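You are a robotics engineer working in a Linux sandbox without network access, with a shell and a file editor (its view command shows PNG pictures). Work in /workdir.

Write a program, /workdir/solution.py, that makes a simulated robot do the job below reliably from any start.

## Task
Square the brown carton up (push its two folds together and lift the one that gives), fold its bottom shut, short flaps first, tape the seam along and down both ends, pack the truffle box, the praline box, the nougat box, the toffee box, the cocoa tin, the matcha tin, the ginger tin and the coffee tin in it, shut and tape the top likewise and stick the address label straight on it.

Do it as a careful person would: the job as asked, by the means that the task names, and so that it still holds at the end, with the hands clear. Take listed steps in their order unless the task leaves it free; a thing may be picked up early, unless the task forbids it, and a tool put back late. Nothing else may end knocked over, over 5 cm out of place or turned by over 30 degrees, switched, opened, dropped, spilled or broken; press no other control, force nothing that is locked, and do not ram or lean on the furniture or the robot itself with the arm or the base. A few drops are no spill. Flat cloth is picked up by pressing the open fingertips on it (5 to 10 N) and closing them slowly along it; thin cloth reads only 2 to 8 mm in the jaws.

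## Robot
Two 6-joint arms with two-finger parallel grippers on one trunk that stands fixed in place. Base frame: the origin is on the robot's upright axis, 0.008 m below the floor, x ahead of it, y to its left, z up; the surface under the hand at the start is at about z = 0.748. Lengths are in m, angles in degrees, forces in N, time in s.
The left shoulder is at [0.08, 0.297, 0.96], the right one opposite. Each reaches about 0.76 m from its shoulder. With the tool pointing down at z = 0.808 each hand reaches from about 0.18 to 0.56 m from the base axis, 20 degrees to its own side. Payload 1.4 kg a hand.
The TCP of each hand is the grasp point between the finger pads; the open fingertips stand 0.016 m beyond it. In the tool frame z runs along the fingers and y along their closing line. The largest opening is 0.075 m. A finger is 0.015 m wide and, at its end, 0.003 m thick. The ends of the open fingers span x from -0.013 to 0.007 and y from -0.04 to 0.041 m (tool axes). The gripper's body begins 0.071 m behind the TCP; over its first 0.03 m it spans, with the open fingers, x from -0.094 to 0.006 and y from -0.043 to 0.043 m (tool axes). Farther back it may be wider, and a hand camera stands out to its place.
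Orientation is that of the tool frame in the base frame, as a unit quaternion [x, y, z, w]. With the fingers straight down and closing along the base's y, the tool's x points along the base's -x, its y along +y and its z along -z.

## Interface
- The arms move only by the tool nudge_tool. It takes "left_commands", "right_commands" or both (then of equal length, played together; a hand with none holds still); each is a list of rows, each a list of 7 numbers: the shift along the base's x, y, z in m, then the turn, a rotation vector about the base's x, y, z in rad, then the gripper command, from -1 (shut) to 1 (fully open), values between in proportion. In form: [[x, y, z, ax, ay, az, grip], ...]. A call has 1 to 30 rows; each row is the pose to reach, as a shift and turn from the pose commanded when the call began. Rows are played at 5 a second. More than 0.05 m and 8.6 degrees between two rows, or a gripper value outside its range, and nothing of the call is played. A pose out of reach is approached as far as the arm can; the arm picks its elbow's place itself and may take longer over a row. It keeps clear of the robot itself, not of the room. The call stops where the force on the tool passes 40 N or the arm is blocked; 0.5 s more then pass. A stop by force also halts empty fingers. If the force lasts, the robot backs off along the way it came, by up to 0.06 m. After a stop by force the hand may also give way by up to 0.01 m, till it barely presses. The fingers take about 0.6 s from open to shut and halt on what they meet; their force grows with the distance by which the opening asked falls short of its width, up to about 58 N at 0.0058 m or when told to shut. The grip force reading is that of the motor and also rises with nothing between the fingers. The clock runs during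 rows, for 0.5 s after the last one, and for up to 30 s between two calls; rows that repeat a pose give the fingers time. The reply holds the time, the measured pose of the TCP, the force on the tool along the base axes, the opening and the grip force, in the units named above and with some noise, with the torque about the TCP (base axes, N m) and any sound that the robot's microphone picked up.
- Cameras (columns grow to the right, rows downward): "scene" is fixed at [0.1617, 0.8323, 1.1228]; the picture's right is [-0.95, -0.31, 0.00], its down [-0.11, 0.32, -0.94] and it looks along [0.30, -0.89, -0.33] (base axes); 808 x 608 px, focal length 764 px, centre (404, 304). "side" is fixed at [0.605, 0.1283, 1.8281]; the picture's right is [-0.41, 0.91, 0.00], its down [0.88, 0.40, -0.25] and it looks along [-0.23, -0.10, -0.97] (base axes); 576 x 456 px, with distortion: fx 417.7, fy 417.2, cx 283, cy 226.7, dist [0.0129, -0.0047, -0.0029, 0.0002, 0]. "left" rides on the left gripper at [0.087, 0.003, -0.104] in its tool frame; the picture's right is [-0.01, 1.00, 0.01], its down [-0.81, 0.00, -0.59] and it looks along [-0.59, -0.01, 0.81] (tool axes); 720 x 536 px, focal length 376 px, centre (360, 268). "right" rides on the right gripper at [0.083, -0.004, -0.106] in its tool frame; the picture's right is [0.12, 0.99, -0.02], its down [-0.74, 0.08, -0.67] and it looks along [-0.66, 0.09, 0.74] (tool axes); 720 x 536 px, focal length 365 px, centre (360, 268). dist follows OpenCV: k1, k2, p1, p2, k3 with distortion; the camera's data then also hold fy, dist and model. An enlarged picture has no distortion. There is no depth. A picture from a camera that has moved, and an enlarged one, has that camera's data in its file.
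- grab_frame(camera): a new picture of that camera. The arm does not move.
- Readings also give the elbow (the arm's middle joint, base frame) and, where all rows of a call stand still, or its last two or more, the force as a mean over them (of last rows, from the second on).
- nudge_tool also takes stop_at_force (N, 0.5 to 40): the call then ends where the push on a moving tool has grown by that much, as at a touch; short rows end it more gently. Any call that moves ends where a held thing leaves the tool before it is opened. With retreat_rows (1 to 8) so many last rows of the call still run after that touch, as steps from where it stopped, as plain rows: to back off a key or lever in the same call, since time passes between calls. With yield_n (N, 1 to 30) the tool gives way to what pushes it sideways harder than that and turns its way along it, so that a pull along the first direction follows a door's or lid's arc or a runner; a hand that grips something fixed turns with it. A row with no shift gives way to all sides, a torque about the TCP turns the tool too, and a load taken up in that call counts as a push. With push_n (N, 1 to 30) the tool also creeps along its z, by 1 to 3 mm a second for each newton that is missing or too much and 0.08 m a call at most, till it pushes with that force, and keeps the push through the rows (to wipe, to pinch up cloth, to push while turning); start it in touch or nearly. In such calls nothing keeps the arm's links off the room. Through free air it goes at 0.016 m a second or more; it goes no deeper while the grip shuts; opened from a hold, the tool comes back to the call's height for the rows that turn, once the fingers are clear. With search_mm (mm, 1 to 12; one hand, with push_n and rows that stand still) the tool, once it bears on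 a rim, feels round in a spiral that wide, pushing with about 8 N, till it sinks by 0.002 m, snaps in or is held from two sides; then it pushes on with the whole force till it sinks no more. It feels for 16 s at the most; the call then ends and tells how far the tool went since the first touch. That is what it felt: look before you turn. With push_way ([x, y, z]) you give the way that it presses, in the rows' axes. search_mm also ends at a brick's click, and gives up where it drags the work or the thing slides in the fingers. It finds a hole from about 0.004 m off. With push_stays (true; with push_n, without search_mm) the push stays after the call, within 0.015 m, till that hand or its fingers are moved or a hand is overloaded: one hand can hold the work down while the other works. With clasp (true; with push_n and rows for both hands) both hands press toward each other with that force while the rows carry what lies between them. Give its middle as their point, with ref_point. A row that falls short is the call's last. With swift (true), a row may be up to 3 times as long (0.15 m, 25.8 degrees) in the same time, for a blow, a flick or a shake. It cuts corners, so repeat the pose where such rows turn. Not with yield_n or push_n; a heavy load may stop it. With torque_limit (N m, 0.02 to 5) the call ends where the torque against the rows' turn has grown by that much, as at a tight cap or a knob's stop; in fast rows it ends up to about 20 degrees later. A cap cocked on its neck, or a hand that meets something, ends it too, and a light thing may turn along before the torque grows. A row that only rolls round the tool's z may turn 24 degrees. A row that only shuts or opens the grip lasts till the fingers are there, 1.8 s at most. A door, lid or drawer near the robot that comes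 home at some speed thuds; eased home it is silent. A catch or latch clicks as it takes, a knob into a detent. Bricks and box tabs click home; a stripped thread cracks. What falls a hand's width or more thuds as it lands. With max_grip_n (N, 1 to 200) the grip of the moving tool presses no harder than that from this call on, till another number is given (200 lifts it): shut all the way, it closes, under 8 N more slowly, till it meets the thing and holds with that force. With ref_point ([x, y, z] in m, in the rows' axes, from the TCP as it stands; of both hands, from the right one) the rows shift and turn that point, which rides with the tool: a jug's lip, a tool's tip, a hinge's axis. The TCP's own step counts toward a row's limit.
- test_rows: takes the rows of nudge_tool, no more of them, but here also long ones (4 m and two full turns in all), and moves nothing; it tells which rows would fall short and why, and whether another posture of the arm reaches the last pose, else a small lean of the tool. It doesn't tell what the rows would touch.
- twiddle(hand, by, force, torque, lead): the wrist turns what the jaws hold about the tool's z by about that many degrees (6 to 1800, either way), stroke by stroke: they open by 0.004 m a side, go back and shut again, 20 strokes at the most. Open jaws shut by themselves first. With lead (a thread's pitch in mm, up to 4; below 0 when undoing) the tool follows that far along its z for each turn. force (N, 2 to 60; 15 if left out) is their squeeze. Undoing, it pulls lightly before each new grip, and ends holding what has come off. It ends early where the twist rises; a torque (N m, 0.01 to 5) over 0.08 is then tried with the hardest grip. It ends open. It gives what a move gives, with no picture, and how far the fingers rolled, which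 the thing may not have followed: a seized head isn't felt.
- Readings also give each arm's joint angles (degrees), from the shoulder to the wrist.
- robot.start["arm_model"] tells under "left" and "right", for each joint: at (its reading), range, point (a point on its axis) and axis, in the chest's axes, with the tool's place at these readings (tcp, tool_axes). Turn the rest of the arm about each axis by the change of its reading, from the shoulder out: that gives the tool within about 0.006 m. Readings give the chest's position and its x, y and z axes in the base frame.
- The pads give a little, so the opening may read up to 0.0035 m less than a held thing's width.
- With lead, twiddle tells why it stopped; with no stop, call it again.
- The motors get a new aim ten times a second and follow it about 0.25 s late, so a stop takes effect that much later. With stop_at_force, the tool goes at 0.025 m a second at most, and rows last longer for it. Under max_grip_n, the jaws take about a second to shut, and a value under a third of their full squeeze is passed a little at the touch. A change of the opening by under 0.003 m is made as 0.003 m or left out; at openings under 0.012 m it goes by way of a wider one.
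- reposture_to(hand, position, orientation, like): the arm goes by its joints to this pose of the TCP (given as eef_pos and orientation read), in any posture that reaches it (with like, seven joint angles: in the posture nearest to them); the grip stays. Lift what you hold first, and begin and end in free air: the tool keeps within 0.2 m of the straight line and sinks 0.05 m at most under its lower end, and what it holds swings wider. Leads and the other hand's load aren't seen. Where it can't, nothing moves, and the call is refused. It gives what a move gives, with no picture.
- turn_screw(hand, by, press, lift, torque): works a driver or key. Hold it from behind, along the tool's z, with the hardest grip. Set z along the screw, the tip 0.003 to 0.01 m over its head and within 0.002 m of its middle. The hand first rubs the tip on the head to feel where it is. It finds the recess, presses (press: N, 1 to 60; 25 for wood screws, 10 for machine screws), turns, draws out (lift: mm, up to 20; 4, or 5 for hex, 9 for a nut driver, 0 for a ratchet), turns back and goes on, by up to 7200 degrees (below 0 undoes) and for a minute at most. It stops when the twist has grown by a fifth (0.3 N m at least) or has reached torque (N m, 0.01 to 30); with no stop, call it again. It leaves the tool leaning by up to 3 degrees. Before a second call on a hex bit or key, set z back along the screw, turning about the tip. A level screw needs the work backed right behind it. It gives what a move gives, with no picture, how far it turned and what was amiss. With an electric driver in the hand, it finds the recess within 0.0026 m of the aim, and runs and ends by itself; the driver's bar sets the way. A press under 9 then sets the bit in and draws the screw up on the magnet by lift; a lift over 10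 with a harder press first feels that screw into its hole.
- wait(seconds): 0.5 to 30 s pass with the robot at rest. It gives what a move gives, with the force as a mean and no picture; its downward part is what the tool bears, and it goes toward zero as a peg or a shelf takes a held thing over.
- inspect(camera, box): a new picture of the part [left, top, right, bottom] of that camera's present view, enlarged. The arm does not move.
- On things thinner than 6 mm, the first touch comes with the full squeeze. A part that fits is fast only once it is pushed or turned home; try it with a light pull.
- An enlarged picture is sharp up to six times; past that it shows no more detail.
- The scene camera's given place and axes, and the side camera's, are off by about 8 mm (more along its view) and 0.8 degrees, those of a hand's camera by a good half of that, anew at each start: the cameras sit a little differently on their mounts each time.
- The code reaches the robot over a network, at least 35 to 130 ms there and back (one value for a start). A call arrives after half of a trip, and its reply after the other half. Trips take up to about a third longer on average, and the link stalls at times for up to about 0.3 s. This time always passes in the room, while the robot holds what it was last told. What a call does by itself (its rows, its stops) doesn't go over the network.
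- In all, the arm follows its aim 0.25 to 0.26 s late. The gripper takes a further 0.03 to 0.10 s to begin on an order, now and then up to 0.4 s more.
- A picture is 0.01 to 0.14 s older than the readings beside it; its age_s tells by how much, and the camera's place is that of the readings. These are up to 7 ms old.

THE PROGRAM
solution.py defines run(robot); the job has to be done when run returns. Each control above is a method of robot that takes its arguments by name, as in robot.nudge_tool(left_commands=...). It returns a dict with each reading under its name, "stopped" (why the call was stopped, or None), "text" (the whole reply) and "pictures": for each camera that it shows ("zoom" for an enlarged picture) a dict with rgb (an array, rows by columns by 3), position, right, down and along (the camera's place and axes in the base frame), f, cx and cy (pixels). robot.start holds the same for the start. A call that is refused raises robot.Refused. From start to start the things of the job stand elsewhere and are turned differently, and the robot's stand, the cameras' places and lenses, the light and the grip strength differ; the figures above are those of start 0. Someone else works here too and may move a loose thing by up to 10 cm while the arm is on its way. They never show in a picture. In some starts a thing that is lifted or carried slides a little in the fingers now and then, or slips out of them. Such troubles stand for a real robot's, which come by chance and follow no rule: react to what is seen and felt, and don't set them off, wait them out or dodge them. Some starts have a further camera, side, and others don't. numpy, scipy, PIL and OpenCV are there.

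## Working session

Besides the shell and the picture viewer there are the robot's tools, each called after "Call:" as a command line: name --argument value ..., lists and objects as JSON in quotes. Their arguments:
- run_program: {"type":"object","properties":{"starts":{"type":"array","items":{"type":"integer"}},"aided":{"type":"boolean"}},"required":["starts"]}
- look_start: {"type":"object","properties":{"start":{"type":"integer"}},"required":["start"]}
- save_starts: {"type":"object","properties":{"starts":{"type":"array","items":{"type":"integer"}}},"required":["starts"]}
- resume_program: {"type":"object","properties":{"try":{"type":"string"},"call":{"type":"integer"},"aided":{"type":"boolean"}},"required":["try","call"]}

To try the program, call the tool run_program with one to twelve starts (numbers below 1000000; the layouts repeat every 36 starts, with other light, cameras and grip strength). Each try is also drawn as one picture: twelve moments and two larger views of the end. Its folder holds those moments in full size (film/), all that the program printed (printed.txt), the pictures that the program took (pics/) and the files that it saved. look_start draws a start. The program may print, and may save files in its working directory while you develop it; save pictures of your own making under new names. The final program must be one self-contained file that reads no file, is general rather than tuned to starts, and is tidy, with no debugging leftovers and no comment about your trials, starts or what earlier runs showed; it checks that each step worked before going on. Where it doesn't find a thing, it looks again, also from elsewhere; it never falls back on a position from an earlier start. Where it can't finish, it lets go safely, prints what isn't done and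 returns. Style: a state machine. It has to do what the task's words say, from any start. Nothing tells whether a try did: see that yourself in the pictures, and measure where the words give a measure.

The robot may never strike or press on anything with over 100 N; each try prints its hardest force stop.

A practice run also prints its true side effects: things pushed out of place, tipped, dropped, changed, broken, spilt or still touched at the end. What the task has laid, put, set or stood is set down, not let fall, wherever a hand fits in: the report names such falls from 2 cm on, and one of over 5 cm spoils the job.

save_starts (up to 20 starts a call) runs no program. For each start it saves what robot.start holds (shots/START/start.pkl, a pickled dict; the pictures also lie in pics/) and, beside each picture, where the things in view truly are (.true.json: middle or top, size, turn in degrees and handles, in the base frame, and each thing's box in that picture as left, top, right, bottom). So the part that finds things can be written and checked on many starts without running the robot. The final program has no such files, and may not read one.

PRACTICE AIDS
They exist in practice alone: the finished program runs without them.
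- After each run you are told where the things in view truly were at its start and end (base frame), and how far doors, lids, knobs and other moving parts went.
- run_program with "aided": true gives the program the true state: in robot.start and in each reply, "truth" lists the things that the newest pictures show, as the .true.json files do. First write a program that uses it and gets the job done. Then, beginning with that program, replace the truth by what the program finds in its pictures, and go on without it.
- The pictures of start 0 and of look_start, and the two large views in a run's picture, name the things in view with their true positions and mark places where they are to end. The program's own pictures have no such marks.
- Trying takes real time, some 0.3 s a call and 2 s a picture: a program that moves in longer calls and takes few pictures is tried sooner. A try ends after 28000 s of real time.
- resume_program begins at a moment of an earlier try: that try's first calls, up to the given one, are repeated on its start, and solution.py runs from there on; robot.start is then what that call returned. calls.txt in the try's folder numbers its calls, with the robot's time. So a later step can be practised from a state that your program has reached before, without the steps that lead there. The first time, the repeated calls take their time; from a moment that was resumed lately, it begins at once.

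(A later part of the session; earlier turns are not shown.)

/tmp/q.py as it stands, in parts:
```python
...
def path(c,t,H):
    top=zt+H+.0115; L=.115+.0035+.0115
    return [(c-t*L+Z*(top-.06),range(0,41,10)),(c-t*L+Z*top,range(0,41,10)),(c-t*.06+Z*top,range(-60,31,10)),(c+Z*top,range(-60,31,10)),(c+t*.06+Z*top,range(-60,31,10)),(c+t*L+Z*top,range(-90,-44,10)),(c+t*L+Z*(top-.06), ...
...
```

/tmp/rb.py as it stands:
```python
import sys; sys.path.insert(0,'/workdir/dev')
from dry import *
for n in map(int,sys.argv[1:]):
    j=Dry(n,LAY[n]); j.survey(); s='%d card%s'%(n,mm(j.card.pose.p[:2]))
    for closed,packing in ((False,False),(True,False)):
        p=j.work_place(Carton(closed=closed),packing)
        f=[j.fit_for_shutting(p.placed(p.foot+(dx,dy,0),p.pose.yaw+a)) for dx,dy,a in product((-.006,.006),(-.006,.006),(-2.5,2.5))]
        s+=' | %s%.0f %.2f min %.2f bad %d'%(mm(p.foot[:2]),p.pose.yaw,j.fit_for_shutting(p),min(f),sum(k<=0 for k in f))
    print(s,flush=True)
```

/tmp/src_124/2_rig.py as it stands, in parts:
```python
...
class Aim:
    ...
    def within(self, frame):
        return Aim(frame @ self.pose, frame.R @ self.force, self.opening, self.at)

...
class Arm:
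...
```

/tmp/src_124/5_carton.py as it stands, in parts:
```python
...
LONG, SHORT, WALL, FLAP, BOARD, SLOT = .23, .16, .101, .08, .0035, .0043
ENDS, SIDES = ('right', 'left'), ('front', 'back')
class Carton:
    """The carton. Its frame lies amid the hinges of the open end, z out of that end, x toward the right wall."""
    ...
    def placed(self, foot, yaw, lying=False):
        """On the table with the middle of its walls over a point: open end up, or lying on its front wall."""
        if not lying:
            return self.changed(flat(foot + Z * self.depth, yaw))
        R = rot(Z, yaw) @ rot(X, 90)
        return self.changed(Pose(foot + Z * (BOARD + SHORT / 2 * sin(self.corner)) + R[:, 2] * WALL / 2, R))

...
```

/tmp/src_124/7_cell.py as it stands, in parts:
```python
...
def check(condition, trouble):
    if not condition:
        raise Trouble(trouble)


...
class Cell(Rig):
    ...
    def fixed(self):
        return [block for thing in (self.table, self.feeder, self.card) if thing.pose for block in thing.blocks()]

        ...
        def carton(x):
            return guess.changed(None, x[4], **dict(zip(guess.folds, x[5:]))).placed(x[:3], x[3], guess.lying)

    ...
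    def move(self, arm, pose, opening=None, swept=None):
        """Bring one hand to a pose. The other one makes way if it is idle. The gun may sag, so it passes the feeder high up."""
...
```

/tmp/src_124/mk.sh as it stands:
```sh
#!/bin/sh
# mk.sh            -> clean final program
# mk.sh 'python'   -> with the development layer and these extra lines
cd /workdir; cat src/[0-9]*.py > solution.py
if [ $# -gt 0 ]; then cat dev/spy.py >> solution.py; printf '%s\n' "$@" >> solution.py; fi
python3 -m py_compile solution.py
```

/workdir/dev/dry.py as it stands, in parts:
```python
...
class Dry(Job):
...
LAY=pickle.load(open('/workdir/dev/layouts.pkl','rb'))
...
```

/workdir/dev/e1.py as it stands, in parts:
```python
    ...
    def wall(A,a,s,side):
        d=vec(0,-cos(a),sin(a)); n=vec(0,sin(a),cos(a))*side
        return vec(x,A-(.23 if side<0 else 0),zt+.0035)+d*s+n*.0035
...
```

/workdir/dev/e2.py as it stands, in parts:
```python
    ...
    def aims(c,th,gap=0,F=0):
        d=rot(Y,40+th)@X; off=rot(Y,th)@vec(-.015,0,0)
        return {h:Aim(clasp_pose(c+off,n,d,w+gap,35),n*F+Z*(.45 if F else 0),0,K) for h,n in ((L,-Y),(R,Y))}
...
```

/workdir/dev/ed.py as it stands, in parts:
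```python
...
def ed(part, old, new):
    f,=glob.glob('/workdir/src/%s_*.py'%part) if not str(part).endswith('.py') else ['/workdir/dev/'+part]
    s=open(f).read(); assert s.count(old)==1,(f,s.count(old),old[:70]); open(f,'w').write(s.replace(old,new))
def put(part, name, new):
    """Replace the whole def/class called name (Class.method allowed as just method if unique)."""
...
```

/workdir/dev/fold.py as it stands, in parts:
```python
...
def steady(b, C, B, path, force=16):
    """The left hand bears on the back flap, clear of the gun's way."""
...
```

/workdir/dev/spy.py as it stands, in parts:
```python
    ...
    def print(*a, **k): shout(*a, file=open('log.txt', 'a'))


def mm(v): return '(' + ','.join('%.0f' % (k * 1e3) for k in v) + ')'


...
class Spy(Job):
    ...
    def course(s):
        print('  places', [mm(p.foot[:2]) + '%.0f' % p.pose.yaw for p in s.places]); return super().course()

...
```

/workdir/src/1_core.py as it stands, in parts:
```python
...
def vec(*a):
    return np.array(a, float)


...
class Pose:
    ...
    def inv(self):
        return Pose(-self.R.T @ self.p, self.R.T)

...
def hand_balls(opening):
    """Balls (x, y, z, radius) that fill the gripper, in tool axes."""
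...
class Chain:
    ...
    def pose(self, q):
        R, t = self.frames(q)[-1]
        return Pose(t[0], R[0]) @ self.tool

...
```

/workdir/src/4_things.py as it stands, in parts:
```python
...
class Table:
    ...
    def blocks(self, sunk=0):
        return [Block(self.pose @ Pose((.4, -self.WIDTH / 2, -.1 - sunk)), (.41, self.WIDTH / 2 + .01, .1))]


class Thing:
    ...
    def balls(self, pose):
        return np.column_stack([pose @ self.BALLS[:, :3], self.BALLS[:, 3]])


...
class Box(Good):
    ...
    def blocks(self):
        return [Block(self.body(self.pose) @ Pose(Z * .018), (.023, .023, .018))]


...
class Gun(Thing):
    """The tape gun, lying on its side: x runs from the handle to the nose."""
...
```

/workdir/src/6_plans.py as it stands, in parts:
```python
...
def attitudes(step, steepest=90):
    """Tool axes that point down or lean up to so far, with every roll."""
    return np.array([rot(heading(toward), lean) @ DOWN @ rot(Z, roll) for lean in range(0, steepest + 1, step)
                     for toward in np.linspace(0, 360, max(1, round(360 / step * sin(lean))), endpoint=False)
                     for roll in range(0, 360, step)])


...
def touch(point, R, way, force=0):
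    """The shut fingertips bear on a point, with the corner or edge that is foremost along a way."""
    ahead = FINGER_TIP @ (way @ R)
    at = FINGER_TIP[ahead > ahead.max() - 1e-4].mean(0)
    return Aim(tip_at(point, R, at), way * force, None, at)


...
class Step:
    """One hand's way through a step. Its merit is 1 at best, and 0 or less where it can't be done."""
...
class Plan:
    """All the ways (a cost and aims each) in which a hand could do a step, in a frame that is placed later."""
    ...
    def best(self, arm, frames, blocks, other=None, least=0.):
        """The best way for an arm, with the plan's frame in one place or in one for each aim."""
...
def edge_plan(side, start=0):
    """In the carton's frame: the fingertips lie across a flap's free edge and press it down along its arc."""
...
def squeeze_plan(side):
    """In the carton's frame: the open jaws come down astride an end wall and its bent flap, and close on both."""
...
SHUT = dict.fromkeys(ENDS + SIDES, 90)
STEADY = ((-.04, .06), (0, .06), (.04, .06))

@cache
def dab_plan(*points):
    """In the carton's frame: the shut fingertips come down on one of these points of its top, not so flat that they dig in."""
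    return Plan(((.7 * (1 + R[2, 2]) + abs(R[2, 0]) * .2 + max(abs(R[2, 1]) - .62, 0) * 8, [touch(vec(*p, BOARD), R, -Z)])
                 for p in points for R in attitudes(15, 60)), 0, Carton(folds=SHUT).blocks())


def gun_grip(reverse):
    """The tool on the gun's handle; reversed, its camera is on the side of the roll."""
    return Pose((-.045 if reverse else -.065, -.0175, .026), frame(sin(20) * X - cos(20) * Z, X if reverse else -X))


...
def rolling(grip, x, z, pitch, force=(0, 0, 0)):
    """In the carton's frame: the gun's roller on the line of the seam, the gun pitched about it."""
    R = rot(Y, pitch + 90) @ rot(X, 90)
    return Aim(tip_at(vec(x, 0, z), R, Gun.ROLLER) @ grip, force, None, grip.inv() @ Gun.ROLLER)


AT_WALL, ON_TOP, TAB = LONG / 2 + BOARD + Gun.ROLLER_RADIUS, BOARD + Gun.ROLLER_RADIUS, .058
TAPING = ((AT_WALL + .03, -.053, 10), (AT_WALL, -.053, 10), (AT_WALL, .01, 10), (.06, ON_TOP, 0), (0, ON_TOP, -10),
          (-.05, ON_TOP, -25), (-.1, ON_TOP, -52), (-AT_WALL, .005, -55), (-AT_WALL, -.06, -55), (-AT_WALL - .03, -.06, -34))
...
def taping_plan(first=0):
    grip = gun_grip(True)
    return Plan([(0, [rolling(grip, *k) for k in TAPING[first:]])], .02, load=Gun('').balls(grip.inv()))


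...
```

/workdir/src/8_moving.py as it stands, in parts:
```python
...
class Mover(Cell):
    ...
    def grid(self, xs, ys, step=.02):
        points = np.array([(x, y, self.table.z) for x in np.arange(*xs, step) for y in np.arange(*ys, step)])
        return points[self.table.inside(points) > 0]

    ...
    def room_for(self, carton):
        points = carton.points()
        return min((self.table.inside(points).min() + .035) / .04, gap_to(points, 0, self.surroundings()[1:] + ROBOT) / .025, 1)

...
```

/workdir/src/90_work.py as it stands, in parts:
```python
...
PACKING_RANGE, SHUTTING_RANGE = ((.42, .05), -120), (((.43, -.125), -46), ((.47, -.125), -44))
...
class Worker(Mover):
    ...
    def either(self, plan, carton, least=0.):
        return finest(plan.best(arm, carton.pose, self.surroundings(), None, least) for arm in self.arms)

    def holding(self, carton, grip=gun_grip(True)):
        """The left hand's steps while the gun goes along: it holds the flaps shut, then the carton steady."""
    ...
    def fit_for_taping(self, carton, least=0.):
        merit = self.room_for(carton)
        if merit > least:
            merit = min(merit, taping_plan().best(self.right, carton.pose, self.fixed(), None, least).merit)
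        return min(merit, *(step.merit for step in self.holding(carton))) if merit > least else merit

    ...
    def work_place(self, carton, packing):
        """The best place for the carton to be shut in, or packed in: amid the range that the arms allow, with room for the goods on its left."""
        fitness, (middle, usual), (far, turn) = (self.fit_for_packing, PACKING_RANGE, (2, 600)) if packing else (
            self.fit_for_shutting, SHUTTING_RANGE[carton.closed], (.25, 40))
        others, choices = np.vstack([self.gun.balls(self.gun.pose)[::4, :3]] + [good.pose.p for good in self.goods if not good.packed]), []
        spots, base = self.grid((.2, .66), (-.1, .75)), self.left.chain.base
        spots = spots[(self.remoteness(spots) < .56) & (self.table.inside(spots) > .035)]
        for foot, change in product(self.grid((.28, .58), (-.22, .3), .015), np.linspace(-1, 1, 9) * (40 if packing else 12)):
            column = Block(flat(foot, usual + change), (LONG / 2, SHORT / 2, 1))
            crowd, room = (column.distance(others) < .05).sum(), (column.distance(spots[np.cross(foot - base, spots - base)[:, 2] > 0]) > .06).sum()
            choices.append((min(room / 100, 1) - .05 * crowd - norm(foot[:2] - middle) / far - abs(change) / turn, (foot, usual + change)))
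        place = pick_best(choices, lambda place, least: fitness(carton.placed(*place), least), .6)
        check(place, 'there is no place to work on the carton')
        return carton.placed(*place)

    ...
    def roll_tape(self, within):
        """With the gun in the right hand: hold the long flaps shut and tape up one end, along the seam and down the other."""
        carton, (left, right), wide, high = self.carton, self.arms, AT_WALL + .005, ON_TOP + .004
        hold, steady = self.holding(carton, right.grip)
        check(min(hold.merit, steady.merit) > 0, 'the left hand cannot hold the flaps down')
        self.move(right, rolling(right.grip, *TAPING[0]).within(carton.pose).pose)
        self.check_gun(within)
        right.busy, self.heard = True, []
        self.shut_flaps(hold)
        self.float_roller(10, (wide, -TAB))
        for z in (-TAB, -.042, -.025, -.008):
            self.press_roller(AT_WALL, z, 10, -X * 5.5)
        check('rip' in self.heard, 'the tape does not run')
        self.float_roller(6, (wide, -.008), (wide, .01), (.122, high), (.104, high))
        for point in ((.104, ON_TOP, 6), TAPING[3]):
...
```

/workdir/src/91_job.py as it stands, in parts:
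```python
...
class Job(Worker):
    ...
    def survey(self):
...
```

```bash
cd /workdir; ls runs | tail -20; cat dev/lg.sh; sed -n 1,60p runs/132_start441/log.txt | cut -c1-200
```

```text
123_start408
129_start404
129_start409
129_start410
129_start412
129_start413
129_start416
129_start417
129_start418
129_start424
129_start426
129_start428
129_start430
130_start405
131_start23
132_start23
132_start418
132_start432
132_start441
132_start59
#!/bin/sh
# lg.sh run [starts]: anomalies in the logs
r=$1; shift
for d in $(if [ $# -gt 0 ]; then for s in $@; do echo /workdir/runs/${r}_start$s; done; else ls -d /workdir/runs/${r}_start*; fi); do echo "--- ${d##*/}"; python3 - $d/log.txt <<'PY'
import sys,re
L=open(sys.argv[1]).read().split('\n')
for i,l in enumerate(L):
    if not l or l.startswith(('=','gauge','  places','Not done')) or re.search(r"None \[('heard: (snap|rip)',? ?)+\]",l): continue
    if 'crease' in l and 'held thing left' in l: continue
    m=re.search(r' off \((-?\d+),(-?\d+)\) (-?\d+)',l)
    if m and max(abs(int(k)) for k in m.groups())<8: continue
    m=re.search(r'see (\S+) \((-?\d+),(-?\d+),\d+\) y(-?\d+) .. c(\d+).*T\((-?\d+),(-?\d+),\d+\) y(-?\d+) t-?\d+ c(\d+)',l)
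    if m:
        s,x,y,a,c,X,Y,A,C=map(float,m.groups())
        if s>1.1 and (l.endswith('?') or max(abs(x-X),abs(y-Y))<7 and abs(a-A)<3 and abs(c-C)<5): continue
    n='' if l[0]==' ' else next((re.search(r'#\d+',k).group()+' ' for k in L[i:] if k.startswith('=')),'')
    print(n+l.strip().replace('; the commanded pose is now the measured one','')[:170])
PY
done
gauge (-7,8,0) 1.3
  not found label feeder
  not found label feeder
  not found label feeder
  not found label feeder
  not found label feeder
  not found label feeder
  not found label feeder
  not found label feeder
  not found label feeder
= survey -> prepare #66 137s cpu35
  places ['(415,-130)-46', '(400,20)-120', '(475,-130)-44']
  #69 matcha tin off (11,-10) 0
= prepare -> prepare #80 168s cpu40
  places ['(415,-130)-46', '(400,20)-120', '(475,-130)-44']
= prepare -> square #101 212s cpu46
  #105 see 1.24 (415,-140,7) y-88 LY c2 f1/-1/-0/-1 | T(415,-140,6) y-88 t0 c2 f-0/0/0/0
= square -> square #125 257s cpu47
  #129 see 1.17 (404,-92,74) y-88 LY c63 f1/-1/-2/-1 | T(402,-92,75) y-88 t0 c62 f-0/0/0/0
= square -> stand #129 261s cpu48
  #141 see 1.18 (428,-42,79) y-89 LY c72 f0/-1/-4/-2 | T(426,-43,80) y-89 t0 c72 f0/0/0/0
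= stand -> stand #141 282s cpu50
  #157 see 1.16 (407,-117,131) y-47 UP c64 f0/1/0/-4 | T(404,-119,131) y-47 t90 c65 f0/0/0/-3?
= stand -> stand #157 309s cpu51
  #174 see 1.17 (423,-129,131) y-45 UP c93 f2/1/1/-3 | T(420,-130,131) y-45 t90 c93 f1/0/0/-3?
= stand -> stand #174 337s cpu53
= stand -> fold #174 337s cpu54
  #196 see 1.18 (444,-155,131) y-42 UP c88 f64/1/1/-4 | T(441,-156,131) y-42 t90 c88 f62/0/0/-3?
= fold -> fold #196 370s cpu56
  #219 see 1.19 (427,-135,131) y-43 UP c88 f65/65/0/-4 | T(425,-136,131) y-43 t90 c88 f62/65/-0/-3?
= fold -> fold #219 402s cpu59
  !! 230 fold.crease None ['stopped in row 2 (right hand): the held thing left the tool; the commanded pose is now the']
  #236 see 1.17 (427,-137,131) y-40 UP c88 f93/65/0/-4 | T(424,-138,131) y-40 t90 c88 f103/65/-0/-3?
= fold -> fold #236 427s cpu60
  !! 247 fold.crease None ['stopped in row 2 (right hand): the held thing left the tool; the commanded pose is now the']
  #253 see 1.17 (425,-137,131) y-41 UP c88 f93/93/-0/-4 | T(424,-136,131) y-40 t90 c88 f90/93/-0/-3?
= fold -> fold #253 450s cpu61
  #275 see 1.16 (414,-157,131) y-41 UP c88 f93/93/46/-3 | T(412,-158,131) y-40 t90 c88 f90/91/45/-3?
= fold -> fold #275 480s cpu63
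  #298 see 1.17 (433,-143,130) y-41 UP c88 f93/93/46/47 | T(431,-144,131) y-41 t90 c88 f90/91/45/46?
= fold -> fold #298 510s cpu65
= fold -> tape #298 510s cpu65
  #301 tape gun off (-6,-0) -0
  #304 slip (1,0,7)
  #308 slip (2,1,10)
  !! 343 cut_tape.press_roller None ['heard: snap']
= tape -> check_tape #355 619s cpu68
  #360 see 1.16 (431,-146,130) y-40 UP c87 f90/90/91/91 | T(430,-146,131) y-40 t90 c88 f90/91/90/90
  #362 bare 0 facing 0.44
= check_tape -> gather #362 632s cpu69
  #366 cocoa tin off (13,-5) 0
gather: the cocoa tin has shifted
= gather -> draw_back #366 637s cpu69
= draw_back -> take_stock #369 643s cpu69
  #373 see 1.17 (431,-144,130) y-41 UP c88 f90/90/90/90 | T(430,-146,131) y-40 t90 c88 f90/91/90/90?
  #383 MOVED cocoa tin by (-11,4,-1)
  #383 cocoa tin off (2,-1) 0
  #383 MOVED ginger tin by (1,11,-0)
  #383 ginger tin off (4,-2) 0
  #383 MOVED coffee tin by (-1,10,0)
```

```bash
cd /workdir; (timeout 280 python3 /tmp/rb.py 0 1 2 3 9 13 > /tmp/o1.txt 2>&1 & timeout 280 python3 /tmp/rb.py 15 17 23 29 31 33 > /tmp/o2.txt 2>&1; wait); cat /tmp/o1.txt /tmp/o2.txt
```

```text
0 card(596,-181) | (430,-130)-46 0.56 min -1.00 bad 2 | (430,-175)-53 0.50 min -1.00 bad 5
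1 card(785,-52) | (445,-145)-46 0.62 min 0.01 bad 0 | (475,-130)-44 0.61 min 0.47 bad 0
2 card(799,33) | (445,-145)-46 0.62 min 0.07 bad 0 | (475,-115)-44 0.62 min 0.32 bad 0
3 card(726,39) | (415,-130)-46 0.62 min 0.17 bad 0 | (475,-130)-44 0.61 min 0.47 bad 0
9 card(667,-118) | (415,-130)-46 0.62 min -1.00 bad 1 | (475,-130)-44 0.61 min 0.41 bad 0
13 card(764,-107) | (475,-130)-43 0.56 min 0.08 bad 0 | (475,-130)-44 0.61 min 0.47 bad 0
15 card(815,-122) | (475,-115)-43 0.57 min -1.00 bad 2 | (475,-130)-44 0.61 min 0.40 bad 0
17 card(745,156) | (430,-130)-46 0.54 min -1.00 bad 2 | (460,-130)-44 0.62 min 0.30 bad 0
23 card(486,-413) | (430,-130)-46 0.55 min -1.00 bad 2 | (505,-85)-41 0.62 min -1.00 bad 2
29 card(836,102) | (475,-115)-43 0.58 min -1.00 bad 2 | (475,-130)-44 0.61 min 0.47 bad 0
31 card(633,-160) | (415,-130)-46 0.62 min -1.00 bad 1 | (460,-130)-44 0.62 min 0.49 bad 0
33 card(668,12) | (430,-115)-43 0.62 min 0.17 bad 0 | (475,-130)-44 0.61 min 0.43 bad 0
```

```bash
cd /workdir; cat > /tmp/rb3.py <<'E'
import sys; sys.path.insert(0,'/workdir/dev')
from dry import *
import dry as D
def tp(off,off2=.03):
    grip = gun_grip(True)
    T=[(AT_WALL+off,-.053,10),*TAPING[1:-1],(-AT_WALL-off2,-.06,-34)]
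    return Plan([(0, [rolling(grip, *k) for k in T])], .02, load=Gun('').balls(grip.inv()))
n,closed=map(int,sys.argv[1].split(','))
j=Dry(n,LAY[n]); j.survey(); c=Carton(closed=bool(closed)); print('layout',n,'closed',closed, 'card',mm(j.card.pose.p),j.card.pose.yaw,[(mm(b.pose.p),mm(b.half)) for b in j.card.blocks()])
for off in (.03,.018):
    P=tp(off); print('off',off)
    ys=np.arange(-.06,-.26,-.02); print('     '+' '.join('%11.2f'%y for y in ys))
    for x in np.arange(.50,.38,-.015):
        row=[]
        for y in ys:
            m={yaw:P.best(j.right,c.placed(vec(x,y,j.table.z),yaw).pose,j.fixed()).merit for yaw in range(-70,-5,2)} if j.room_for(c.placed(vec(x,y,j.table.z),-50))>0 else {}
            ok=[k for k in m if m[k]>.1]
            row.append('%3d..%3d%3.0f'%(ok[0],ok[-1],100*max(m.values())) if ok else ' '*11)
        print('%.3f '%x+' '.join(row),flush=True)
E
(timeout 280 python3 /tmp/rb3.py 0,1 > /tmp/o1.txt 2>&1 & timeout 280 python3 /tmp/rb3.py 23,1 > /tmp/o2.txt 2>&1; wait); cat /tmp/o1.txt /tmp/o2.txt
```

```text
layout 0 closed 1 card (596,-181,747) -6.091879466529003 [('(740,-197,837)', '(155,215,82)')]
off 0.03
           -0.06       -0.08       -0.10       -0.12       -0.14       -0.16       -0.18       -0.20       -0.22       -0.24
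0.500                                                                                                                        
0.485                                                                                                                        
0.470                                                                                                                        
0.455 -70..-50100 -70..-52100 -70..-52100 -70..-52100                                                                        
0.440 -70..-46100 -70..-46100 -70..-46100 -70..-48100 -70..-48100 -70..-50100 -70..-50100 -70..-50100 -70..-50100 -70..-48100
0.425 -70..-54100 -70..-54100 -70..-54100 -70..-54100 -70..-54100 -70..-54100 -70..-54100 -70..-54100 -70..-54100 -70..-54100
0.410 -70..-62 59 -70..-62100 -70..-62100 -70..-62100 -70..-62100 -70..-62100 -70..-62100 -70..-62100 -70..-62100 -70..-62100
0.395             -70..-68 65 -70..-68 72 -70..-68 72 -70..-68 72 -70..-68 72 -70..-68 72 -70..-68 72 -70..-68 72 -70..-68 72
off 0.018
           -0.06       -0.08       -0.10       -0.12       -0.14       -0.16       -0.18       -0.20       -0.22       -0.24
0.500                                                                                                                        
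0.485                                                                                                                        
0.470                                                                                                                        
0.455 -70..-48100 -70..-48100 -70..-48100 -70..-50100                                                                        
0.440 -70..-44100 -70..-44100 -70..-44100 -70..-44100 -70..-46100 -70..-46100 -70..-46100 -70..-48100 -70..-48100 -70..-48100
0.425 -70..-54100 -70..-54100 -70..-54100 -70..-54100 -70..-54100 -70..-54100 -70..-54100 -70..-54100 -70..-54100 -70..-54100
0.410 -70..-62 59 -70..-62100 -70..-62100 -70..-62100 -70..-62100 -70..-62100 -70..-62100 -70..-62100 -70..-62100 -70..-62100
0.395             -70..-68 65 -70..-68 72 -70..-68 72 -70..-68 72 -70..-68 72 -70..-68 72 -70..-68 72 -70..-68 72 -70..-68 72
layout 23 closed 1 card (486,-413,748) -37.90249139246748 [('(599,-501,837)', '(155,215,82)')]
off 0.03
           -0.06       -0.08       -0.10       -0.12       -0.14       -0.16       -0.18       -0.20       -0.22       -0.24
0.500 -70..-34100 -70..-34100 -40..-36 81 -36..-36 29                                                                        
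0.485 -70..-32100 -70..-32100 -70..-32 85 -34..-34 33                                                                        
0.470 -70..-34100 -70..-34100 -70..-34100 -70..-68 57                                                                        
0.455 -70..-40100 -70..-40100 -70..-52100 -70..-62100 -70..-68 54                                                            
0.440 -70..-44100 -70..-44100 -70..-44100 -70..-52100 -70..-62100 -70..-68 52                                                
0.425 -70..-54100 -70..-54100 -70..-54100 -70..-54100 -70..-54100 -70..-62100 -70..-68 49                                    
0.410 -70..-62 58 -70..-62100 -70..-62100 -70..-62100 -70..-62100 -70..-62100 -70..-62100 -70..-68 46                        
0.395             -70..-68 64 -70..-68 72 -70..-68 72 -70..-68 72 -70..-68 72 -70..-68 72 -70..-68 72 -70..-68 44            
off 0.018
           -0.06       -0.08       -0.10       -0.12       -0.14       -0.16       -0.18       -0.20       -0.22       -0.24
0.500 -70..-34100 -70..-34100 -70..-34 83 -36..-36 33                                                                        
0.485 -70..-30100 -70..-32100 -70..-32100 -70..-32 47                                                                        
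0.470 -70..-34100 -70..-34100 -70..-34100 -70..-62100 -70..-68 45                                                            
0.455 -70..-40100 -70..-40100 -70..-40100 -70..-52100 -70..-62100 -70..-68 42                                                
0.440 -70..-44100 -70..-44100 -70..-44100 -70..-44100 -70..-52100 -70..-62100 -70..-68 39                                    
0.425 -70..-54100 -70..-54100 -70..-54100 -70..-54100 -70..-54100 -70..-54100 -70..-62100 -70..-68 37                        
0.410 -70..-62 58 -70..-62100 -70..-62100 -70..-62100 -70..-62100 -70..-62100 -70..-62100 -70..-62100 -70..-70 34            
0.395             -70..-68 64 -70..-68 72 -70..-68 72 -70..-68 72 -70..-68 72 -70..-68 72 -70..-68 72 -70..-68 72 -70..-70 32
```

```bash
cd /workdir; cat > /tmp/rb4.py <<'E'
import sys; sys.path.insert(0,'/workdir/dev')
from dry import *
n,closed=map(int,sys.argv[1].split(','))
j=Dry(n,LAY[n]); j.survey(); c=Carton(closed=bool(closed)); print('layout',n,'closed',closed)
for x,y in eval(sys.argv[2]):
    print(x,y,'room tape hold steady | edge L R F B | sq L R')
    for yaw in range(-68,-33,3):
        k=c.placed(vec(x,y,j.table.z),yaw)
        v=[j.room_for(k),taping_plan().best(j.right,k.pose,j.fixed()).merit]+[s.merit for s in j.holding(k)]+[j.either(edge_plan(s),k).merit for s in ENDS+SIDES]+[j.either(squeeze_plan(s),k).merit for s in ENDS]
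        print('  ',yaw,' '.join('%4.0f'%(100*a) if a>0 else '   -' for a in v),flush=True)
E
(timeout 280 python3 /tmp/rb4.py 0,1 "((.44,-.10),(.435,-.16),(.43,-.22))" > /tmp/o1.txt 2>&1 & timeout 280 python3 /tmp/rb4.py 1,0 "((.43,-.13),)" > /tmp/o2.txt 2>&1; timeout 280 python3 /tmp/rb4.py 23,1 "((.48,-.08),(.5,-.085))" >> /tmp/o2.txt 2>&1; wait); cat /tmp/o1.txt /tmp/o2.txt
```

```text
layout 0 closed 1
0.44 -0.1 room tape hold steady | edge L R F B | sq L R
   -68  100  100   95    -   97   85   94   88   91   91
   -65  100  100   95    -   97   88   94   88   91   91
   -62   98  100   95    -   97   97   94   88   91   91
   -59   88  100   95    -   85   97   94   88   91   91
   -56   79  100   95    -   85   97   94   90   91   91
   -53   72  100   95    -   85   97   94   90   91   92
   -50   67   80   95    -   85   97   94   90   91   92
   -47   63   28   95   25   85   97   94   90   91   92
   -44   61    -   92   62   83   97   94   90   91   92
   -41   61    -   90   75   71   97   96   90   91   92
   -38   62    -   90   77   58   97   97   94   91   92
   -35   64    -   90   89   45   97   97   94   85   92
0.435 -0.16 room tape hold steady | edge L R F B | sq L R
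   -68  100  100   90    -   91   97   90   83   92   92
   -65  100  100   90    -   85   97   90   83   92   92
   -62   92  100   90    -   85   97   90   88   92   92
   -59   82  100   90    -   85   97   94   88   91   92
   -56   74  100   90    -   85   97   97   88   91   92
   -53   67   83   90   24   85   97   97   88   91   92
   -50   62   52   90   62   77   97   97   88   91   92
   -47   58   20   90   62   63   97   97   90   91   92
   -44   56    -   90   75   50   97   97   90   91   92
   -41   55    -   90   76   37   97   97   90   91   92
   -38   56    -   90   76   31   97   97   90   91   92
   -35   59    -   90   76   31   97   97   90   91   92
0.43 -0.22 room tape hold steady | edge L R F B | sq L R
   -68  100  100   86    -   85   97   97   78   92   92
   -65   98  100   86    -   85   97   97   78   92   92
   -62   87  100   86    -   85   97   97   83   92   92
   -59   77  100   86    -   78   97   97   83   92   92
   -56   68   85   86   33   64   97   97   83   91   92
   -53   62   50   86   62   51   97   97   88   91   92
   -50   56   20   86   75   38   97   97   88   91   92
   -47   53    -   86   75   31   97   97   88   91   92
   -44   50    -   86   75   31   97   97   90   91   92
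   -41   50    -   86   75   31   97   97   90   91   92
   -38   51    -   86   75   31   98   97   90   91   92
   -35   53    -   86   76   31  100   97   90   91   92
layout 1 closed 0
0.43 -0.13 room tape hold steady | edge L R F B | sq L R
   -68   94  100   90    -   90   81   88   78   80   80
   -65   83  100   90    -   90   90   90   83   80   80
   -62   74  100   90    -   79   90   90   83   79   80
   -59   66  100   90    -   79   90   90   87   74   84
   -56   58  100   90    -   79   90   85   88   70   88
   -53   52  100   90    -   79   90   85   88   70   91
   -50   46  100   90    -   79   90   85   88   70   91
   -47   41  100   90   39   79   90   83   88   70   91
   -44   38  100   90   62   68   90   81   88   70   91
   -41   35  100   90   76   56   90   81   90   70   91
   -38   33  100   90   76   43   90   81   90   70   91
   -35   32  100   90   76   30   90   83   90   70   91
layout 23 closed 1
0.48 -0.08 room tape hold steady | edge L R F B | sq L R
   -68  100  100   95    -   97   79   88   78   91   86
   -65  100   90   95    -   95   90   88   83   91   91
   -62  100   58   95    -   90   91   88   88   91   91
   -59  100   28   95    -   86   96   94   88   91   91
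   -56  100    3   95    -   79   97   94   88   83   91
   -53  100    -   95    -   79   97   90   88   80   91
   -50  100    -   95    -   79   97   90   88   80   91
   -47  100    -   95    -   79   97   90   90   79   91
   -44  100    -   95   23   79   97   90   90   70   91
   -41  100   50   92   62   73   97   90   90   70   91
   -38  100  100   90   75   60   97   94   90   70   91
   -35  100  100   90   76   47   97   94   90   67   91
0.5 -0.085 room tape hold steady | edge L R F B | sq L R
   -68  100   18   90    -   90   84   83   73   91   80
   -65  100    -   90    -   90   90   83   78   82   80
   -62  100    -   90    -   90   90   88   83   80   86
   -59  100    -   90    -   79   90   90   83   80   91
   -56  100    -   90    -   79   90   90   88   80   91
   -53  100    -   90    -   79   90   90   88   70   91
   -50  100    -   90    -   79   95   90   88   67   91
   -47  100    -   90    -   79   97   90   88   67   91
   -44  100    -   93   10   78   97   90   88   67   91
   -41  100   72   94   62   66   97   90   90   67   91
   -38  100  100   90   62   54   97   85   90   67   91
   -35  100   44   90   75   42   97   94   90   56   91
```

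```bash
cd /workdir; cat > /tmp/rb5.py <<'E'
import sys; sys.path.insert(0,'/workdir/dev')
from dry import *
n,closed=map(int,sys.argv[1].split(','))
j=Dry(n,LAY[n]); j.survey(); c=Carton(closed=bool(closed)); print('layout',n,'closed',closed)
grip=gun_grip(True)
pts=[(x,y) for y in (.06,.066) for x in (-.08,-.04,0,.04,.08)]
for x,y in eval(sys.argv[2]):
  for wider in (.028,.02):
    print(x,y,wider,pts)
    for yaw in range(-62,-40,3):
        k=c.placed(vec(x,y,j.table.z),yaw)
        hand = np.vstack([hand_balls(Arm.FULL) + (0, 0, 0, wider), j.gun.balls(grip.inv())])
        gun = Step(1, j.right, [rolling(grip, *q).within(k.pose) for q in TAPING[3:]], hand)
        v=[dab_plan(p).best(j.left, k.pose, j.fixed(), gun.swept).merit for p in pts]
        print('  ',yaw,' '.join('%4.0f'%(100*a) if a>0 else '   -' for a in v),flush=True)
E
(timeout 280 python3 /tmp/rb5.py 0,1 "((.435,-.16),)" > /tmp/o1.txt 2>&1 & timeout 280 python3 /tmp/rb5.py 1,0 "((.43,-.13),)" > /tmp/o2.txt 2>&1; wait); cat /tmp/o1.txt /tmp/o2.txt; grep -n "^LONG\|SHORT" src/5_carton.py | head -3
```

```text
layout 0 closed 1
0.435 -0.16 0.028 [(-0.08, 0.06), (-0.04, 0.06), (0, 0.06), (0.04, 0.06), (0.08, 0.06), (-0.08, 0.066), (-0.04, 0.066), (0, 0.066), (0.04, 0.066), (0.08, 0.066)]
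   -62    -    -    -    -    -    -    -    -    -    -
   -59    -    -    -    -    -    -    -    -    -    -
   -56   21    -    -    -    -   36    -    -    -    -
   -53   59   24    -    -    -   59   28    -    -    -
   -50   73   62    7    -    -   73   62   11    -    -
   -47   73   62   62   19    -   73   68   62   36    -
   -44   76   75   63   60   20   76   75   75   60   30
   -41   87   76   75   62   56   87   76   75   62   60
0.435 -0.16 0.02 [(-0.08, 0.06), (-0.04, 0.06), (0, 0.06), (0.04, 0.06), (0.08, 0.06), (-0.08, 0.066), (-0.04, 0.066), (0, 0.066), (0.04, 0.066), (0.08, 0.066)]
   -62    -    -    -    -    -    -    -    -    -    -
   -59   13    -    -    -    -   27    -    -    -    -
   -56   55    2    -    -    -   62    7    -    -    -
   -53   61   57    -    -    -   62   60    -    -    -
   -50   75   62   28    -    -   75   62   38    -    -
   -47   76   75   62   28    1   76   75   62   46    4
   -44   79   75   75   60   36   76   75   75   60   47
   -41   87   76   75   62   60   89   76   75   62   60
layout 1 closed 0
0.43 -0.13 0.028 [(-0.08, 0.06), (-0.04, 0.06), (0, 0.06), (0.04, 0.06), (0.08, 0.06), (-0.08, 0.066), (-0.04, 0.066), (0, 0.066), (0.04, 0.066), (0.08, 0.066)]
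   -62    -    -    -    -    -    -    -    -    -    -
   -59    -    -    -    -    -    -    -    -    -    -
   -56    -    -    -    -    -    -    -    -    -    -
   -53    -    -    -    -    -    -    -    -    -    -
   -50   22    -    -    -    -   39    -    -    -    -
   -47   60   39    -    -    -   61   44    4    -    -
   -44   73   62   45   19    1   73   62   50   36    3
   -41   76   76   72   62   22   76   75   75   61   35
0.43 -0.13 0.02 [(-0.08, 0.06), (-0.04, 0.06), (0, 0.06), (0.04, 0.06), (0.08, 0.06), (-0.08, 0.066), (-0.04, 0.066), (0, 0.066), (0.04, 0.066), (0.08, 0.066)]
   -62    -    -    -    -    -    -    -    -    -    -
   -59    -    -    -    -    -    -    -    -    -    -
   -56    -    -    -    -    -    -    -    -    -    -
   -53   12    -    -    -    -   25    -    -    -    -
   -50   55   12    -    -    -   62   16    -    -    -
   -47   68   62   20    2    -   71   62   23   12    -
   -44   75   72   62   39   17   76   75   62   46   23
   -41   82   76   75   62   53   82   75   75   61   60
5:LONG, SHORT, WALL, FLAP, BOARD, SLOT = .23, .16, .101, .08, .0035, .0043
25:        return self.changed(Pose(foot + Z * (BOARD + SHORT / 2 * sin(self.corner)) + R[:, 2] * WALL / 2, R))
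52:        return self.pose @ np.column_stack([u * (LONG + 2 * BOARD) + v * SHORT * cos(self.corner),
```

```bash
cd /workdir; grep -n "pack -> stand" -A60 runs/132_start432/log.txt | grep " see " | cut -c1-130 | head -30; for r in runs/123_start*; do grep "pack -> stand" -A3 $r/log.txt | grep " see " | head -1 | cut -c1-130;  grep "fold -> tape" -B3 $r/log.txt | grep " see " | tail -1 | cut -c1-130; done; sed -n '/^class Card/,$p' src/4_things.py
```

```text
92-  #768 see 1.12 (451,-141,54) y-52 UP c90 f4/-0/-1/4 | T(449,-136,52) y-52 t90 c88 f-0/-1/-1/1
94-  #785 see 1.12 (446,-144,54) y-49 UP c90 f4/-0/-1/4 | T(444,-140,52) y-50 t90 c88 f-0/-1/-0/1?
96-  #800 see 1.12 (446,-144,54) y-49 UP c90 f4/-1/-0/4 | T(443,-140,52) y-49 t90 c88 f-0/-1/0/1?
98-  #813 see 1.12 (446,-143,54) y-49 UP c90 f4/-0/-0/5 | T(445,-138,52) y-49 t90 c88 f-0/-1/-0/1?
100-  #829 see 1.13 (447,-142,54) y-48 UP c90 f4/-1/0/4 | T(445,-138,52) y-49 t90 c88 f-0/-1/0/1?
102-  #844 see 1.12 (446,-143,54) y-49 UP c90 f4/-0/0/5 | T(445,-138,52) y-48 t90 c88 f-0/-1/0/1?
104-  #858 see 1.12 (447,-142,54) y-48 UP c90 f4/-1/-0/4 | T(445,-138,52) y-48 t90 c88 f-0/-1/0/1?
106-  #874 see 1.12 (446,-143,54) y-48 UP c90 f4/-1/0/4 | T(445,-138,52) y-48 t90 c88 f-0/-1/0/1?
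108-  #890 see 1.12 (446,-143,54) y-48 UP c90 f4/-0/-0/4 | T(445,-138,52) y-48 t90 c88 f-0/-1/0/1?
110-  #904 see 1.12 (446,-142,54) y-48 UP c90 f4/-0/-0/4 | T(445,-138,52) y-48 t90 c88 f-0/-1/0/1?
112-  #918 see 1.12 (447,-142,54) y-48 UP c90 f4/-0/-0/4 | T(445,-138,52) y-48 t90 c88 f-0/-1/0/1?
114-  #935 see 1.13 (446,-143,54) y-48 UP c90 f4/-1/-0/4 | T(444,-139,52) y-49 t90 c88 f-0/-1/-0/1?
116-  #950 see 1.13 (446,-143,54) y-48 UP c90 f4/-1/-0/4 | T(444,-139,52) y-48 t90 c88 f-0/-1/0/1?
118-  #963 see 1.12 (446,-143,54) y-48 UP c90 f4/-0/-0/4 | T(444,-139,52) y-48 t90 c88 f-0/-1/-0/1?
120-  #979 see 1.13 (446,-143,54) y-48 UP c90 f4/-1/0/4 | T(444,-139,52) y-48 t90 c88 f-0/-1/0/1?
122-  #995 see 1.13 (446,-143,54) y-48 UP c90 f4/-1/-0/4 | T(444,-139,52) y-48 t90 c88 f-0/-1/0/1?
124-  #1009 see 1.13 (446,-143,54) y-48 UP c90 f4/-1/0/4 | T(444,-138,52) y-48 t90 c88 f-0/-1/0/1?
126-  #1023 see 1.13 (446,-143,54) y-48 UP c90 f4/-1/0/4 | T(444,-138,52) y-48 t90 c88 f-0/-1/0/1?
128-  #1037 see 1.13 (446,-143,54) y-48 UP c90 f4/-0/0/4 | T(444,-139,52) y-48 t90 c88 f-0/-1/0/1?
130-  #1053 see 1.12 (445,-143,54) y-48 UP c90 f4/-1/0/5 | T(443,-139,52) y-48 t90 c88 f-0/-1/0/1?
133-  #1067 see 1.13 (446,-143,54) y-48 UP c90 f4/-0/0/4 | T(444,-138,52) y-48 t90 c88 f-0/-1/0/1?
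135-  #1081 see 1.12 (446,-142,54) y-48 UP c90 f4/-0/0/4 | T(443,-138,52) y-48 t90 c88 f-0/-1/0/1?
137-  #1097 see 1.12 (445,-143,54) y-48 UP c90 f4/-0/1/5 | T(443,-138,52) y-48 t90 c88 f-0/-1/0/1?
139-  #1112 see 1.13 (446,-142,54) y-48 UP c90 f4/-1/1/4 | T(443,-138,52) y-48 t90 c88 f-0/-1/1/1?
141-  #1126 see 1.13 (446,-142,54) y-48 UP c90 f4/-1/1/4 | T(444,-138,52) y-48 t90 c88 f-0/-1/1/1?
143-  #1140 see 1.12 (446,-142,54) y-48 UP c90 f4/-0/0/4 | T(444,-138,52) y-48 t90 c88 f-0/-1/0/1?
145-  #1154 see 1.12 (446,-142,54) y-48 UP c90 f4/-0/1/4 | T(444,-138,52) y-48 t90 c88 f-0/-1/0/1?
147-  #1170 see 1.12 (446,-142,54) y-48 UP c90 f4/-0/0/4 | T(444,-138,52) y-48 t90 c88 f-0/-1/1/1?
149-  #1186 see 1.12 (446,-142,54) y-48 UP c90 f4/-1/0/4 | T(444,-138,52) y-48 t90 c88 f-0/-1/0/1?
151-  #1200 see 1.12 (446,-142,54) y-48 UP c90 f4/-1/0/4 | T(444,-138,52) y-48 t90 c88 f-0/-1/0/1?
  #702 see 1.17 (436,-181,54) y-55 UP c90 f2/-1/-0/-0 | T(434,-179,52) y-54 t90 c88 f-1/-1/-0/-0?
  #916 see 1.16 (435,-191,53) y-51 UP c90 f93/93/44/48 | T(433,-189,52) y-51 t90 c88 f90/91/44/46?
  #819 see 1.15 (477,-126,53) y-46 UP c90 f3/0/-0/1 | T(466,-87,53) y-47 t90 c88 f-1/0/-1/0?
  #941 see 1.19 (480,-122,53) y-47 UP c90 f93/93/46/44 | T(476,-120,53) y-47 t90 c88 f95/92/44/42?
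  #802 see 1.11 (478,-125,54) y-46 UP c90 f4/-1/1/2 | T(477,-122,52) y-46 t90 c88 f-1/-1/1/-1?
  #923 see 1.21 (498,-130,53) y-47 UP c90 f93/93/43/48 | T(495,-128,52) y-47 t90 c88 f96/91/43/46
  #715 see 1.14 (473,-125,53) y-46 UP c90 f0/3/1/-2 | T(477,-123,53) y-45 t90 c88 f-1/0/-1/-1?
  #856 see 1.18 (474,-140,52) y-43 UP c90 f93/93/46/47 | T(475,-138,53) y-42 t90 c88 f96/97/45/45?
  #761 see 1.14 (474,-120,53) y-47 UP c90 f1/-1/-1/2 | T(451,-80,53) y-47 t90 c88 f-1/1/-1/1?
  #889 see 1.20 (491,-122,53) y-45 UP c90 f93/93/43/47 | T(488,-119,53) y-45 t90 c88 f98/94/42/45?
  #769 see 1.11 (479,-121,53) y-47 UP c90 f3/-1/-3/0 | T(474,-118,52) y-46 t90 c88 f-1/-1/-3/1
  #905 see 1.18 (479,-133,53) y-43 UP c90 f93/93/46/45 | T(475,-132,52) y-43 t90 c88 f94/92/44/43
  #869 see 1.17 (482,-122,54) y-46 UP c90 f1/-1/-1/1 | T(479,-119,52) y-46 t90 c88 f-0/-1/-1/-1
  #995 see 1.22 (495,-117,53) y-46 UP c90 f93/93/44/44 | T(494,-118,52) y-46 t90 c88 f88/94/43/42
  #694 see 1.13 (479,-125,53) y-46 UP c90 f3/-0/-1/3 | T(475,-122,53) y-46 t90 c88 f-1/-0/-0/1?
  #832 see 1.18 (485,-125,53) y-38 UP c90 f93/93/43/48 | T(480,-125,53) y-38 t90 c88 f93/95/42/46
  #729 see 1.10 (481,-124,54) y-47 UP c90 f1/-0/0/1 | T(477,-121,52) y-46 t90 c88 f-0/0/-0/-1?
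  #933 see 1.16 (472,-132,54) y-45 UP c90 f94/93/43/47 | T(472,-134,52) y-44 t90 c88 f100/94/43/44?
  #715 see 1.13 (477,-125,54) y-43 UP c90 f3/-1/-1/1 | T(474,-123,52) y-46 t90 c88 f-1/-1/-0/0?
  #850 see 1.17 (475,-130,54) y-44 UP c90 f94/93/44/45 | T(473,-129,52) y-44 t90 c88 f91/91/43/43
  #811 see 1.14 (473,-126,54) y-45 UP c90 f2/-2/2/1 | T(426,4,52) y-46 t90 c88 f1/90/-1/90?
  #930 see 1.13 (489,-132,54) y-42 UP c90 f93/93/44/48 | T(490,-133,52) y-42 t90 c88 f94/91/42/46
class Card(Thing):
    """The instruction card that leans behind the work, with its frame in the middle of its lower edge."""
    YAWS, SURE = range(-54, 55, 2), .5

    def probes(self, votes_at):
        cream = votes_at(CREAM, 0)
        ends = [line((.01, side * .235), (.01, side * .26)) for side in (1, -1)]
        return [(cream, filled(oblong(.01, .04, -.21, .21)), 1), (cream, line((-.012, -.22), (-.012, .22)), -.5),
                (cream, np.vstack(ends), -.3)]

    def solids(self, pose):
        return [Solid(pose @ Pose(R=rot(Y, -60)), oblong(0, .3, -.21, .21), 0, .001, CREAM)]

    def blocks(self):
        return [Block(self.pose @ Pose(R=rot(Y, -60)) @ Pose((.15, 0, -.08)), (.155, .215, .082))]
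```

```bash
cd /workdir; grep -n "taping_plan(" src/*.py dev/spy.py | cut -c1-140; cp -r src /tmp/src_132; dev/q <<'E'
from ed import *
ed(6,"STEADY = ((-.04, .06), (0, .06), (.04, .06))","STEADY = ((-.08, .06), (-.04, .06), (0, .06), (.04, .06))")
put(6,'dab_plan','''@cache
def dab_plan(*points):
    """In the carton's frame: the shut fingertips come down on one of these points of its top, not so flat that they dig in."""
    return Plan(((.7 * (1 + R[2, 2]) + abs(R[2, 0]) * .2 + (max(abs(R[2, 1]) - .62, 0) + max(abs(p[0]) - .04, 0) * 1.5) * 8,
                  [touch(vec(*p, BOARD), R, -Z)]) for p in points for R in attitudes(15, 60)), 0, Carton(folds=SHUT).blocks())
''')
put(6,'taping_plan','''@cache
def taping_plan():
    """In the carton's frame: the gun's course. Where room is short, it begins nearer to the wall."""
    grip = gun_grip(True)
    first, *rest = (rolling(grip, *point) for point in TAPING)
    return Plan(((nearer * 40, [first + -X * nearer, *rest]) for nearer in (0, .012)), .02, load=Gun('').balls(grip.inv()))
''')
put(90,'Worker.fit_for_shutting','''    def fit_for_folding(self, carton, least=0.):
        """How well the hands can fold what is left to fold of a carton that stands like this."""
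        merit, folds = self.room_for(carton), carton.folds
        for plan in [edge_plan(side) for side in folds if folds[side] < 36] + [squeeze_plan(side) for side in ENDS if folds[side] < 80]:
            if merit > least:
                merit = min(merit, self.either(plan, carton, least).merit)
        return merit

    def fit_for_shutting(self, carton, least=0.):
        merit = self.fit_for_taping(carton, least)
        return min(merit, self.fit_for_folding(carton, least)) if merit > least else merit

    def fit_with_leeway(self, carton, least=0.):
        """Like fit_for_shutting, and still fit for taping after the carton has strayed a little."""
        merit = self.fit_for_shutting(carton, least)
        for ahead, turn in product((-.005, .005), (3, -2)):
            if merit > least:
                strayed = carton.placed(carton.foot + X * ahead, carton.pose.yaw + turn)
                merit *= np.clip(self.fit_for_taping(strayed) * 2 + .6, .6, 1)
        return merit
''')
ed(90,"            self.fit_for_shutting, SHUTTING_RANGE","            self.fit_with_leeway, SHUTTING_RANGE")
ed(90,"self.grid((.28, .58), (-.22, .3), .015)","self.grid((.28, .58), (-.22, .3 if packing else .05), .015 if packing else .0075)")
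ed(90,"""        hold, steady = self.holding(carton, right.grip)
        check(min(hold.merit, steady.merit) > 0, 'the left hand cannot hold the flaps down')
        self.move(right, rolling(right.grip, *TAPING[0]).within(carton.pose).pose)
""","""        course, (hold, steady) = taping_plan().best(right, carton.pose, self.fixed()), self.holding(carton, right.grip)
        check(min(course.merit, hold.merit, steady.merit) > 0, 'the hands cannot tape the carton where it stands')
        self.move(right, course.aims[0].pose)
""")
E
grep -c "@cache" src/6_plans.py; grep -n -B1 "^@cache" src/6_plans.py | grep -c "@cache"; sed -n '/^STEADY/,/^def gun_grip/p' src/6_plans.py;  sed -n '/^TAPING/,/^PIVOT/p' src/6_plans.py; src/mk.sh; (timeout 280 python3 /tmp/rb.py 0 1 2 3 9 13 > /tmp/o1.txt 2>&1 & timeout 280 python3 /tmp/rb.py 15 17 23 29 31 33 > /tmp/o2.txt 2>&1; wait); cat /tmp/o1.txt /tmp/o2.txt
```

```text
src/6_plans.py:282:def taping_plan(first=0):
src/90_work.py:38:            merit = min(merit, taping_plan().best(self.right, carton.pose, self.fixed(), None, least).merit)
src/91_job.py:128:        self.make_room(zone_of(taping_plan().best(self.right, self.carton.pose, self.fixed())))
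19
18
STEADY = ((-.08, .06), (-.04, .06), (0, .06), (.04, .06))


@cache
def dab_plan(*points):
    """In the carton's frame: the shut fingertips come down on one of these points of its top, not so flat that they dig in."""
    return Plan(((.7 * (1 + R[2, 2]) + abs(R[2, 0]) * .2 + (max(abs(R[2, 1]) - .62, 0) + max(abs(p[0]) - .04, 0) * 1.5) * 8,
                  [touch(vec(*p, BOARD), R, -Z)]) for p in points for R in attitudes(15, 60)), 0, Carton(folds=SHUT).blocks())


def gun_grip(reverse):
TAPING = ((AT_WALL + .03, -.053, 10), (AT_WALL, -.053, 10), (AT_WALL, .01, 10), (.06, ON_TOP, 0), (0, ON_TOP, -10),
          (-.05, ON_TOP, -25), (-.1, ON_TOP, -52), (-AT_WALL, .005, -55), (-AT_WALL, -.06, -55), (-AT_WALL - .03, -.06, -34))


@cache
def taping_plan():
    """In the carton's frame: the gun's course. Where room is short, it begins nearer to the wall."""
    grip = gun_grip(True)
    first, *rest = (rolling(grip, *point) for point in TAPING)
    return Plan(((nearer * 40, [first + -X * nearer, *rest]) for nearer in (0, .012)), .02, load=Gun('').balls(grip.inv()))


PIVOT = vec(0, -.055, -.04)
0 card(596,-181) | (423,-130)-46 0.62 min 0.13 bad 0 | (438,-145)-50 0.58 min 0.08 bad 0
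1 card(785,-52) | (438,-137)-46 0.58 min 0.14 bad 0 | (468,-122)-44 0.62 min 0.48 bad 0
2 card(799,33) | (438,-130)-46 0.60 min 0.13 bad 0 | (483,-107)-44 0.62 min 0.27 bad 0
3 card(726,39) | (423,-122)-46 0.62 min 0.14 bad 0 | (468,-122)-44 0.62 min 0.52 bad 0
9 card(667,-118) | (423,-130)-46 0.60 min 0.13 bad 0 | (468,-122)-44 0.62 min 0.40 bad 0
13 card(764,-107) | (475,-130)-43 0.56 min 0.18 bad 0 | (475,-122)-44 0.62 min 0.37 bad 0
15 card(815,-122) | (475,-122)-43 0.58 min 0.14 bad 0 | (475,-122)-44 0.62 min 0.42 bad 0
17 card(745,156) | (423,-130)-46 0.62 min 0.14 bad 0 | (460,-130)-44 0.62 min 0.49 bad 0
23 card(486,-413) | (423,-130)-46 0.62 min 0.14 bad 0 | (498,-85)-41 0.62 min -1.00 bad 2
29 card(836,102) | (475,-152)-46 0.53 min 0.14 bad 0 | (475,-122)-44 0.62 min 0.44 bad 0
31 card(633,-160) | (423,-130)-46 0.61 min 0.14 bad 0 | (468,-122)-44 0.62 min 0.38 bad 0
33 card(668,12) | (430,-115)-43 0.62 min 0.23 bad 0 | (468,-122)-44 0.62 min 0.43 bad 0
```

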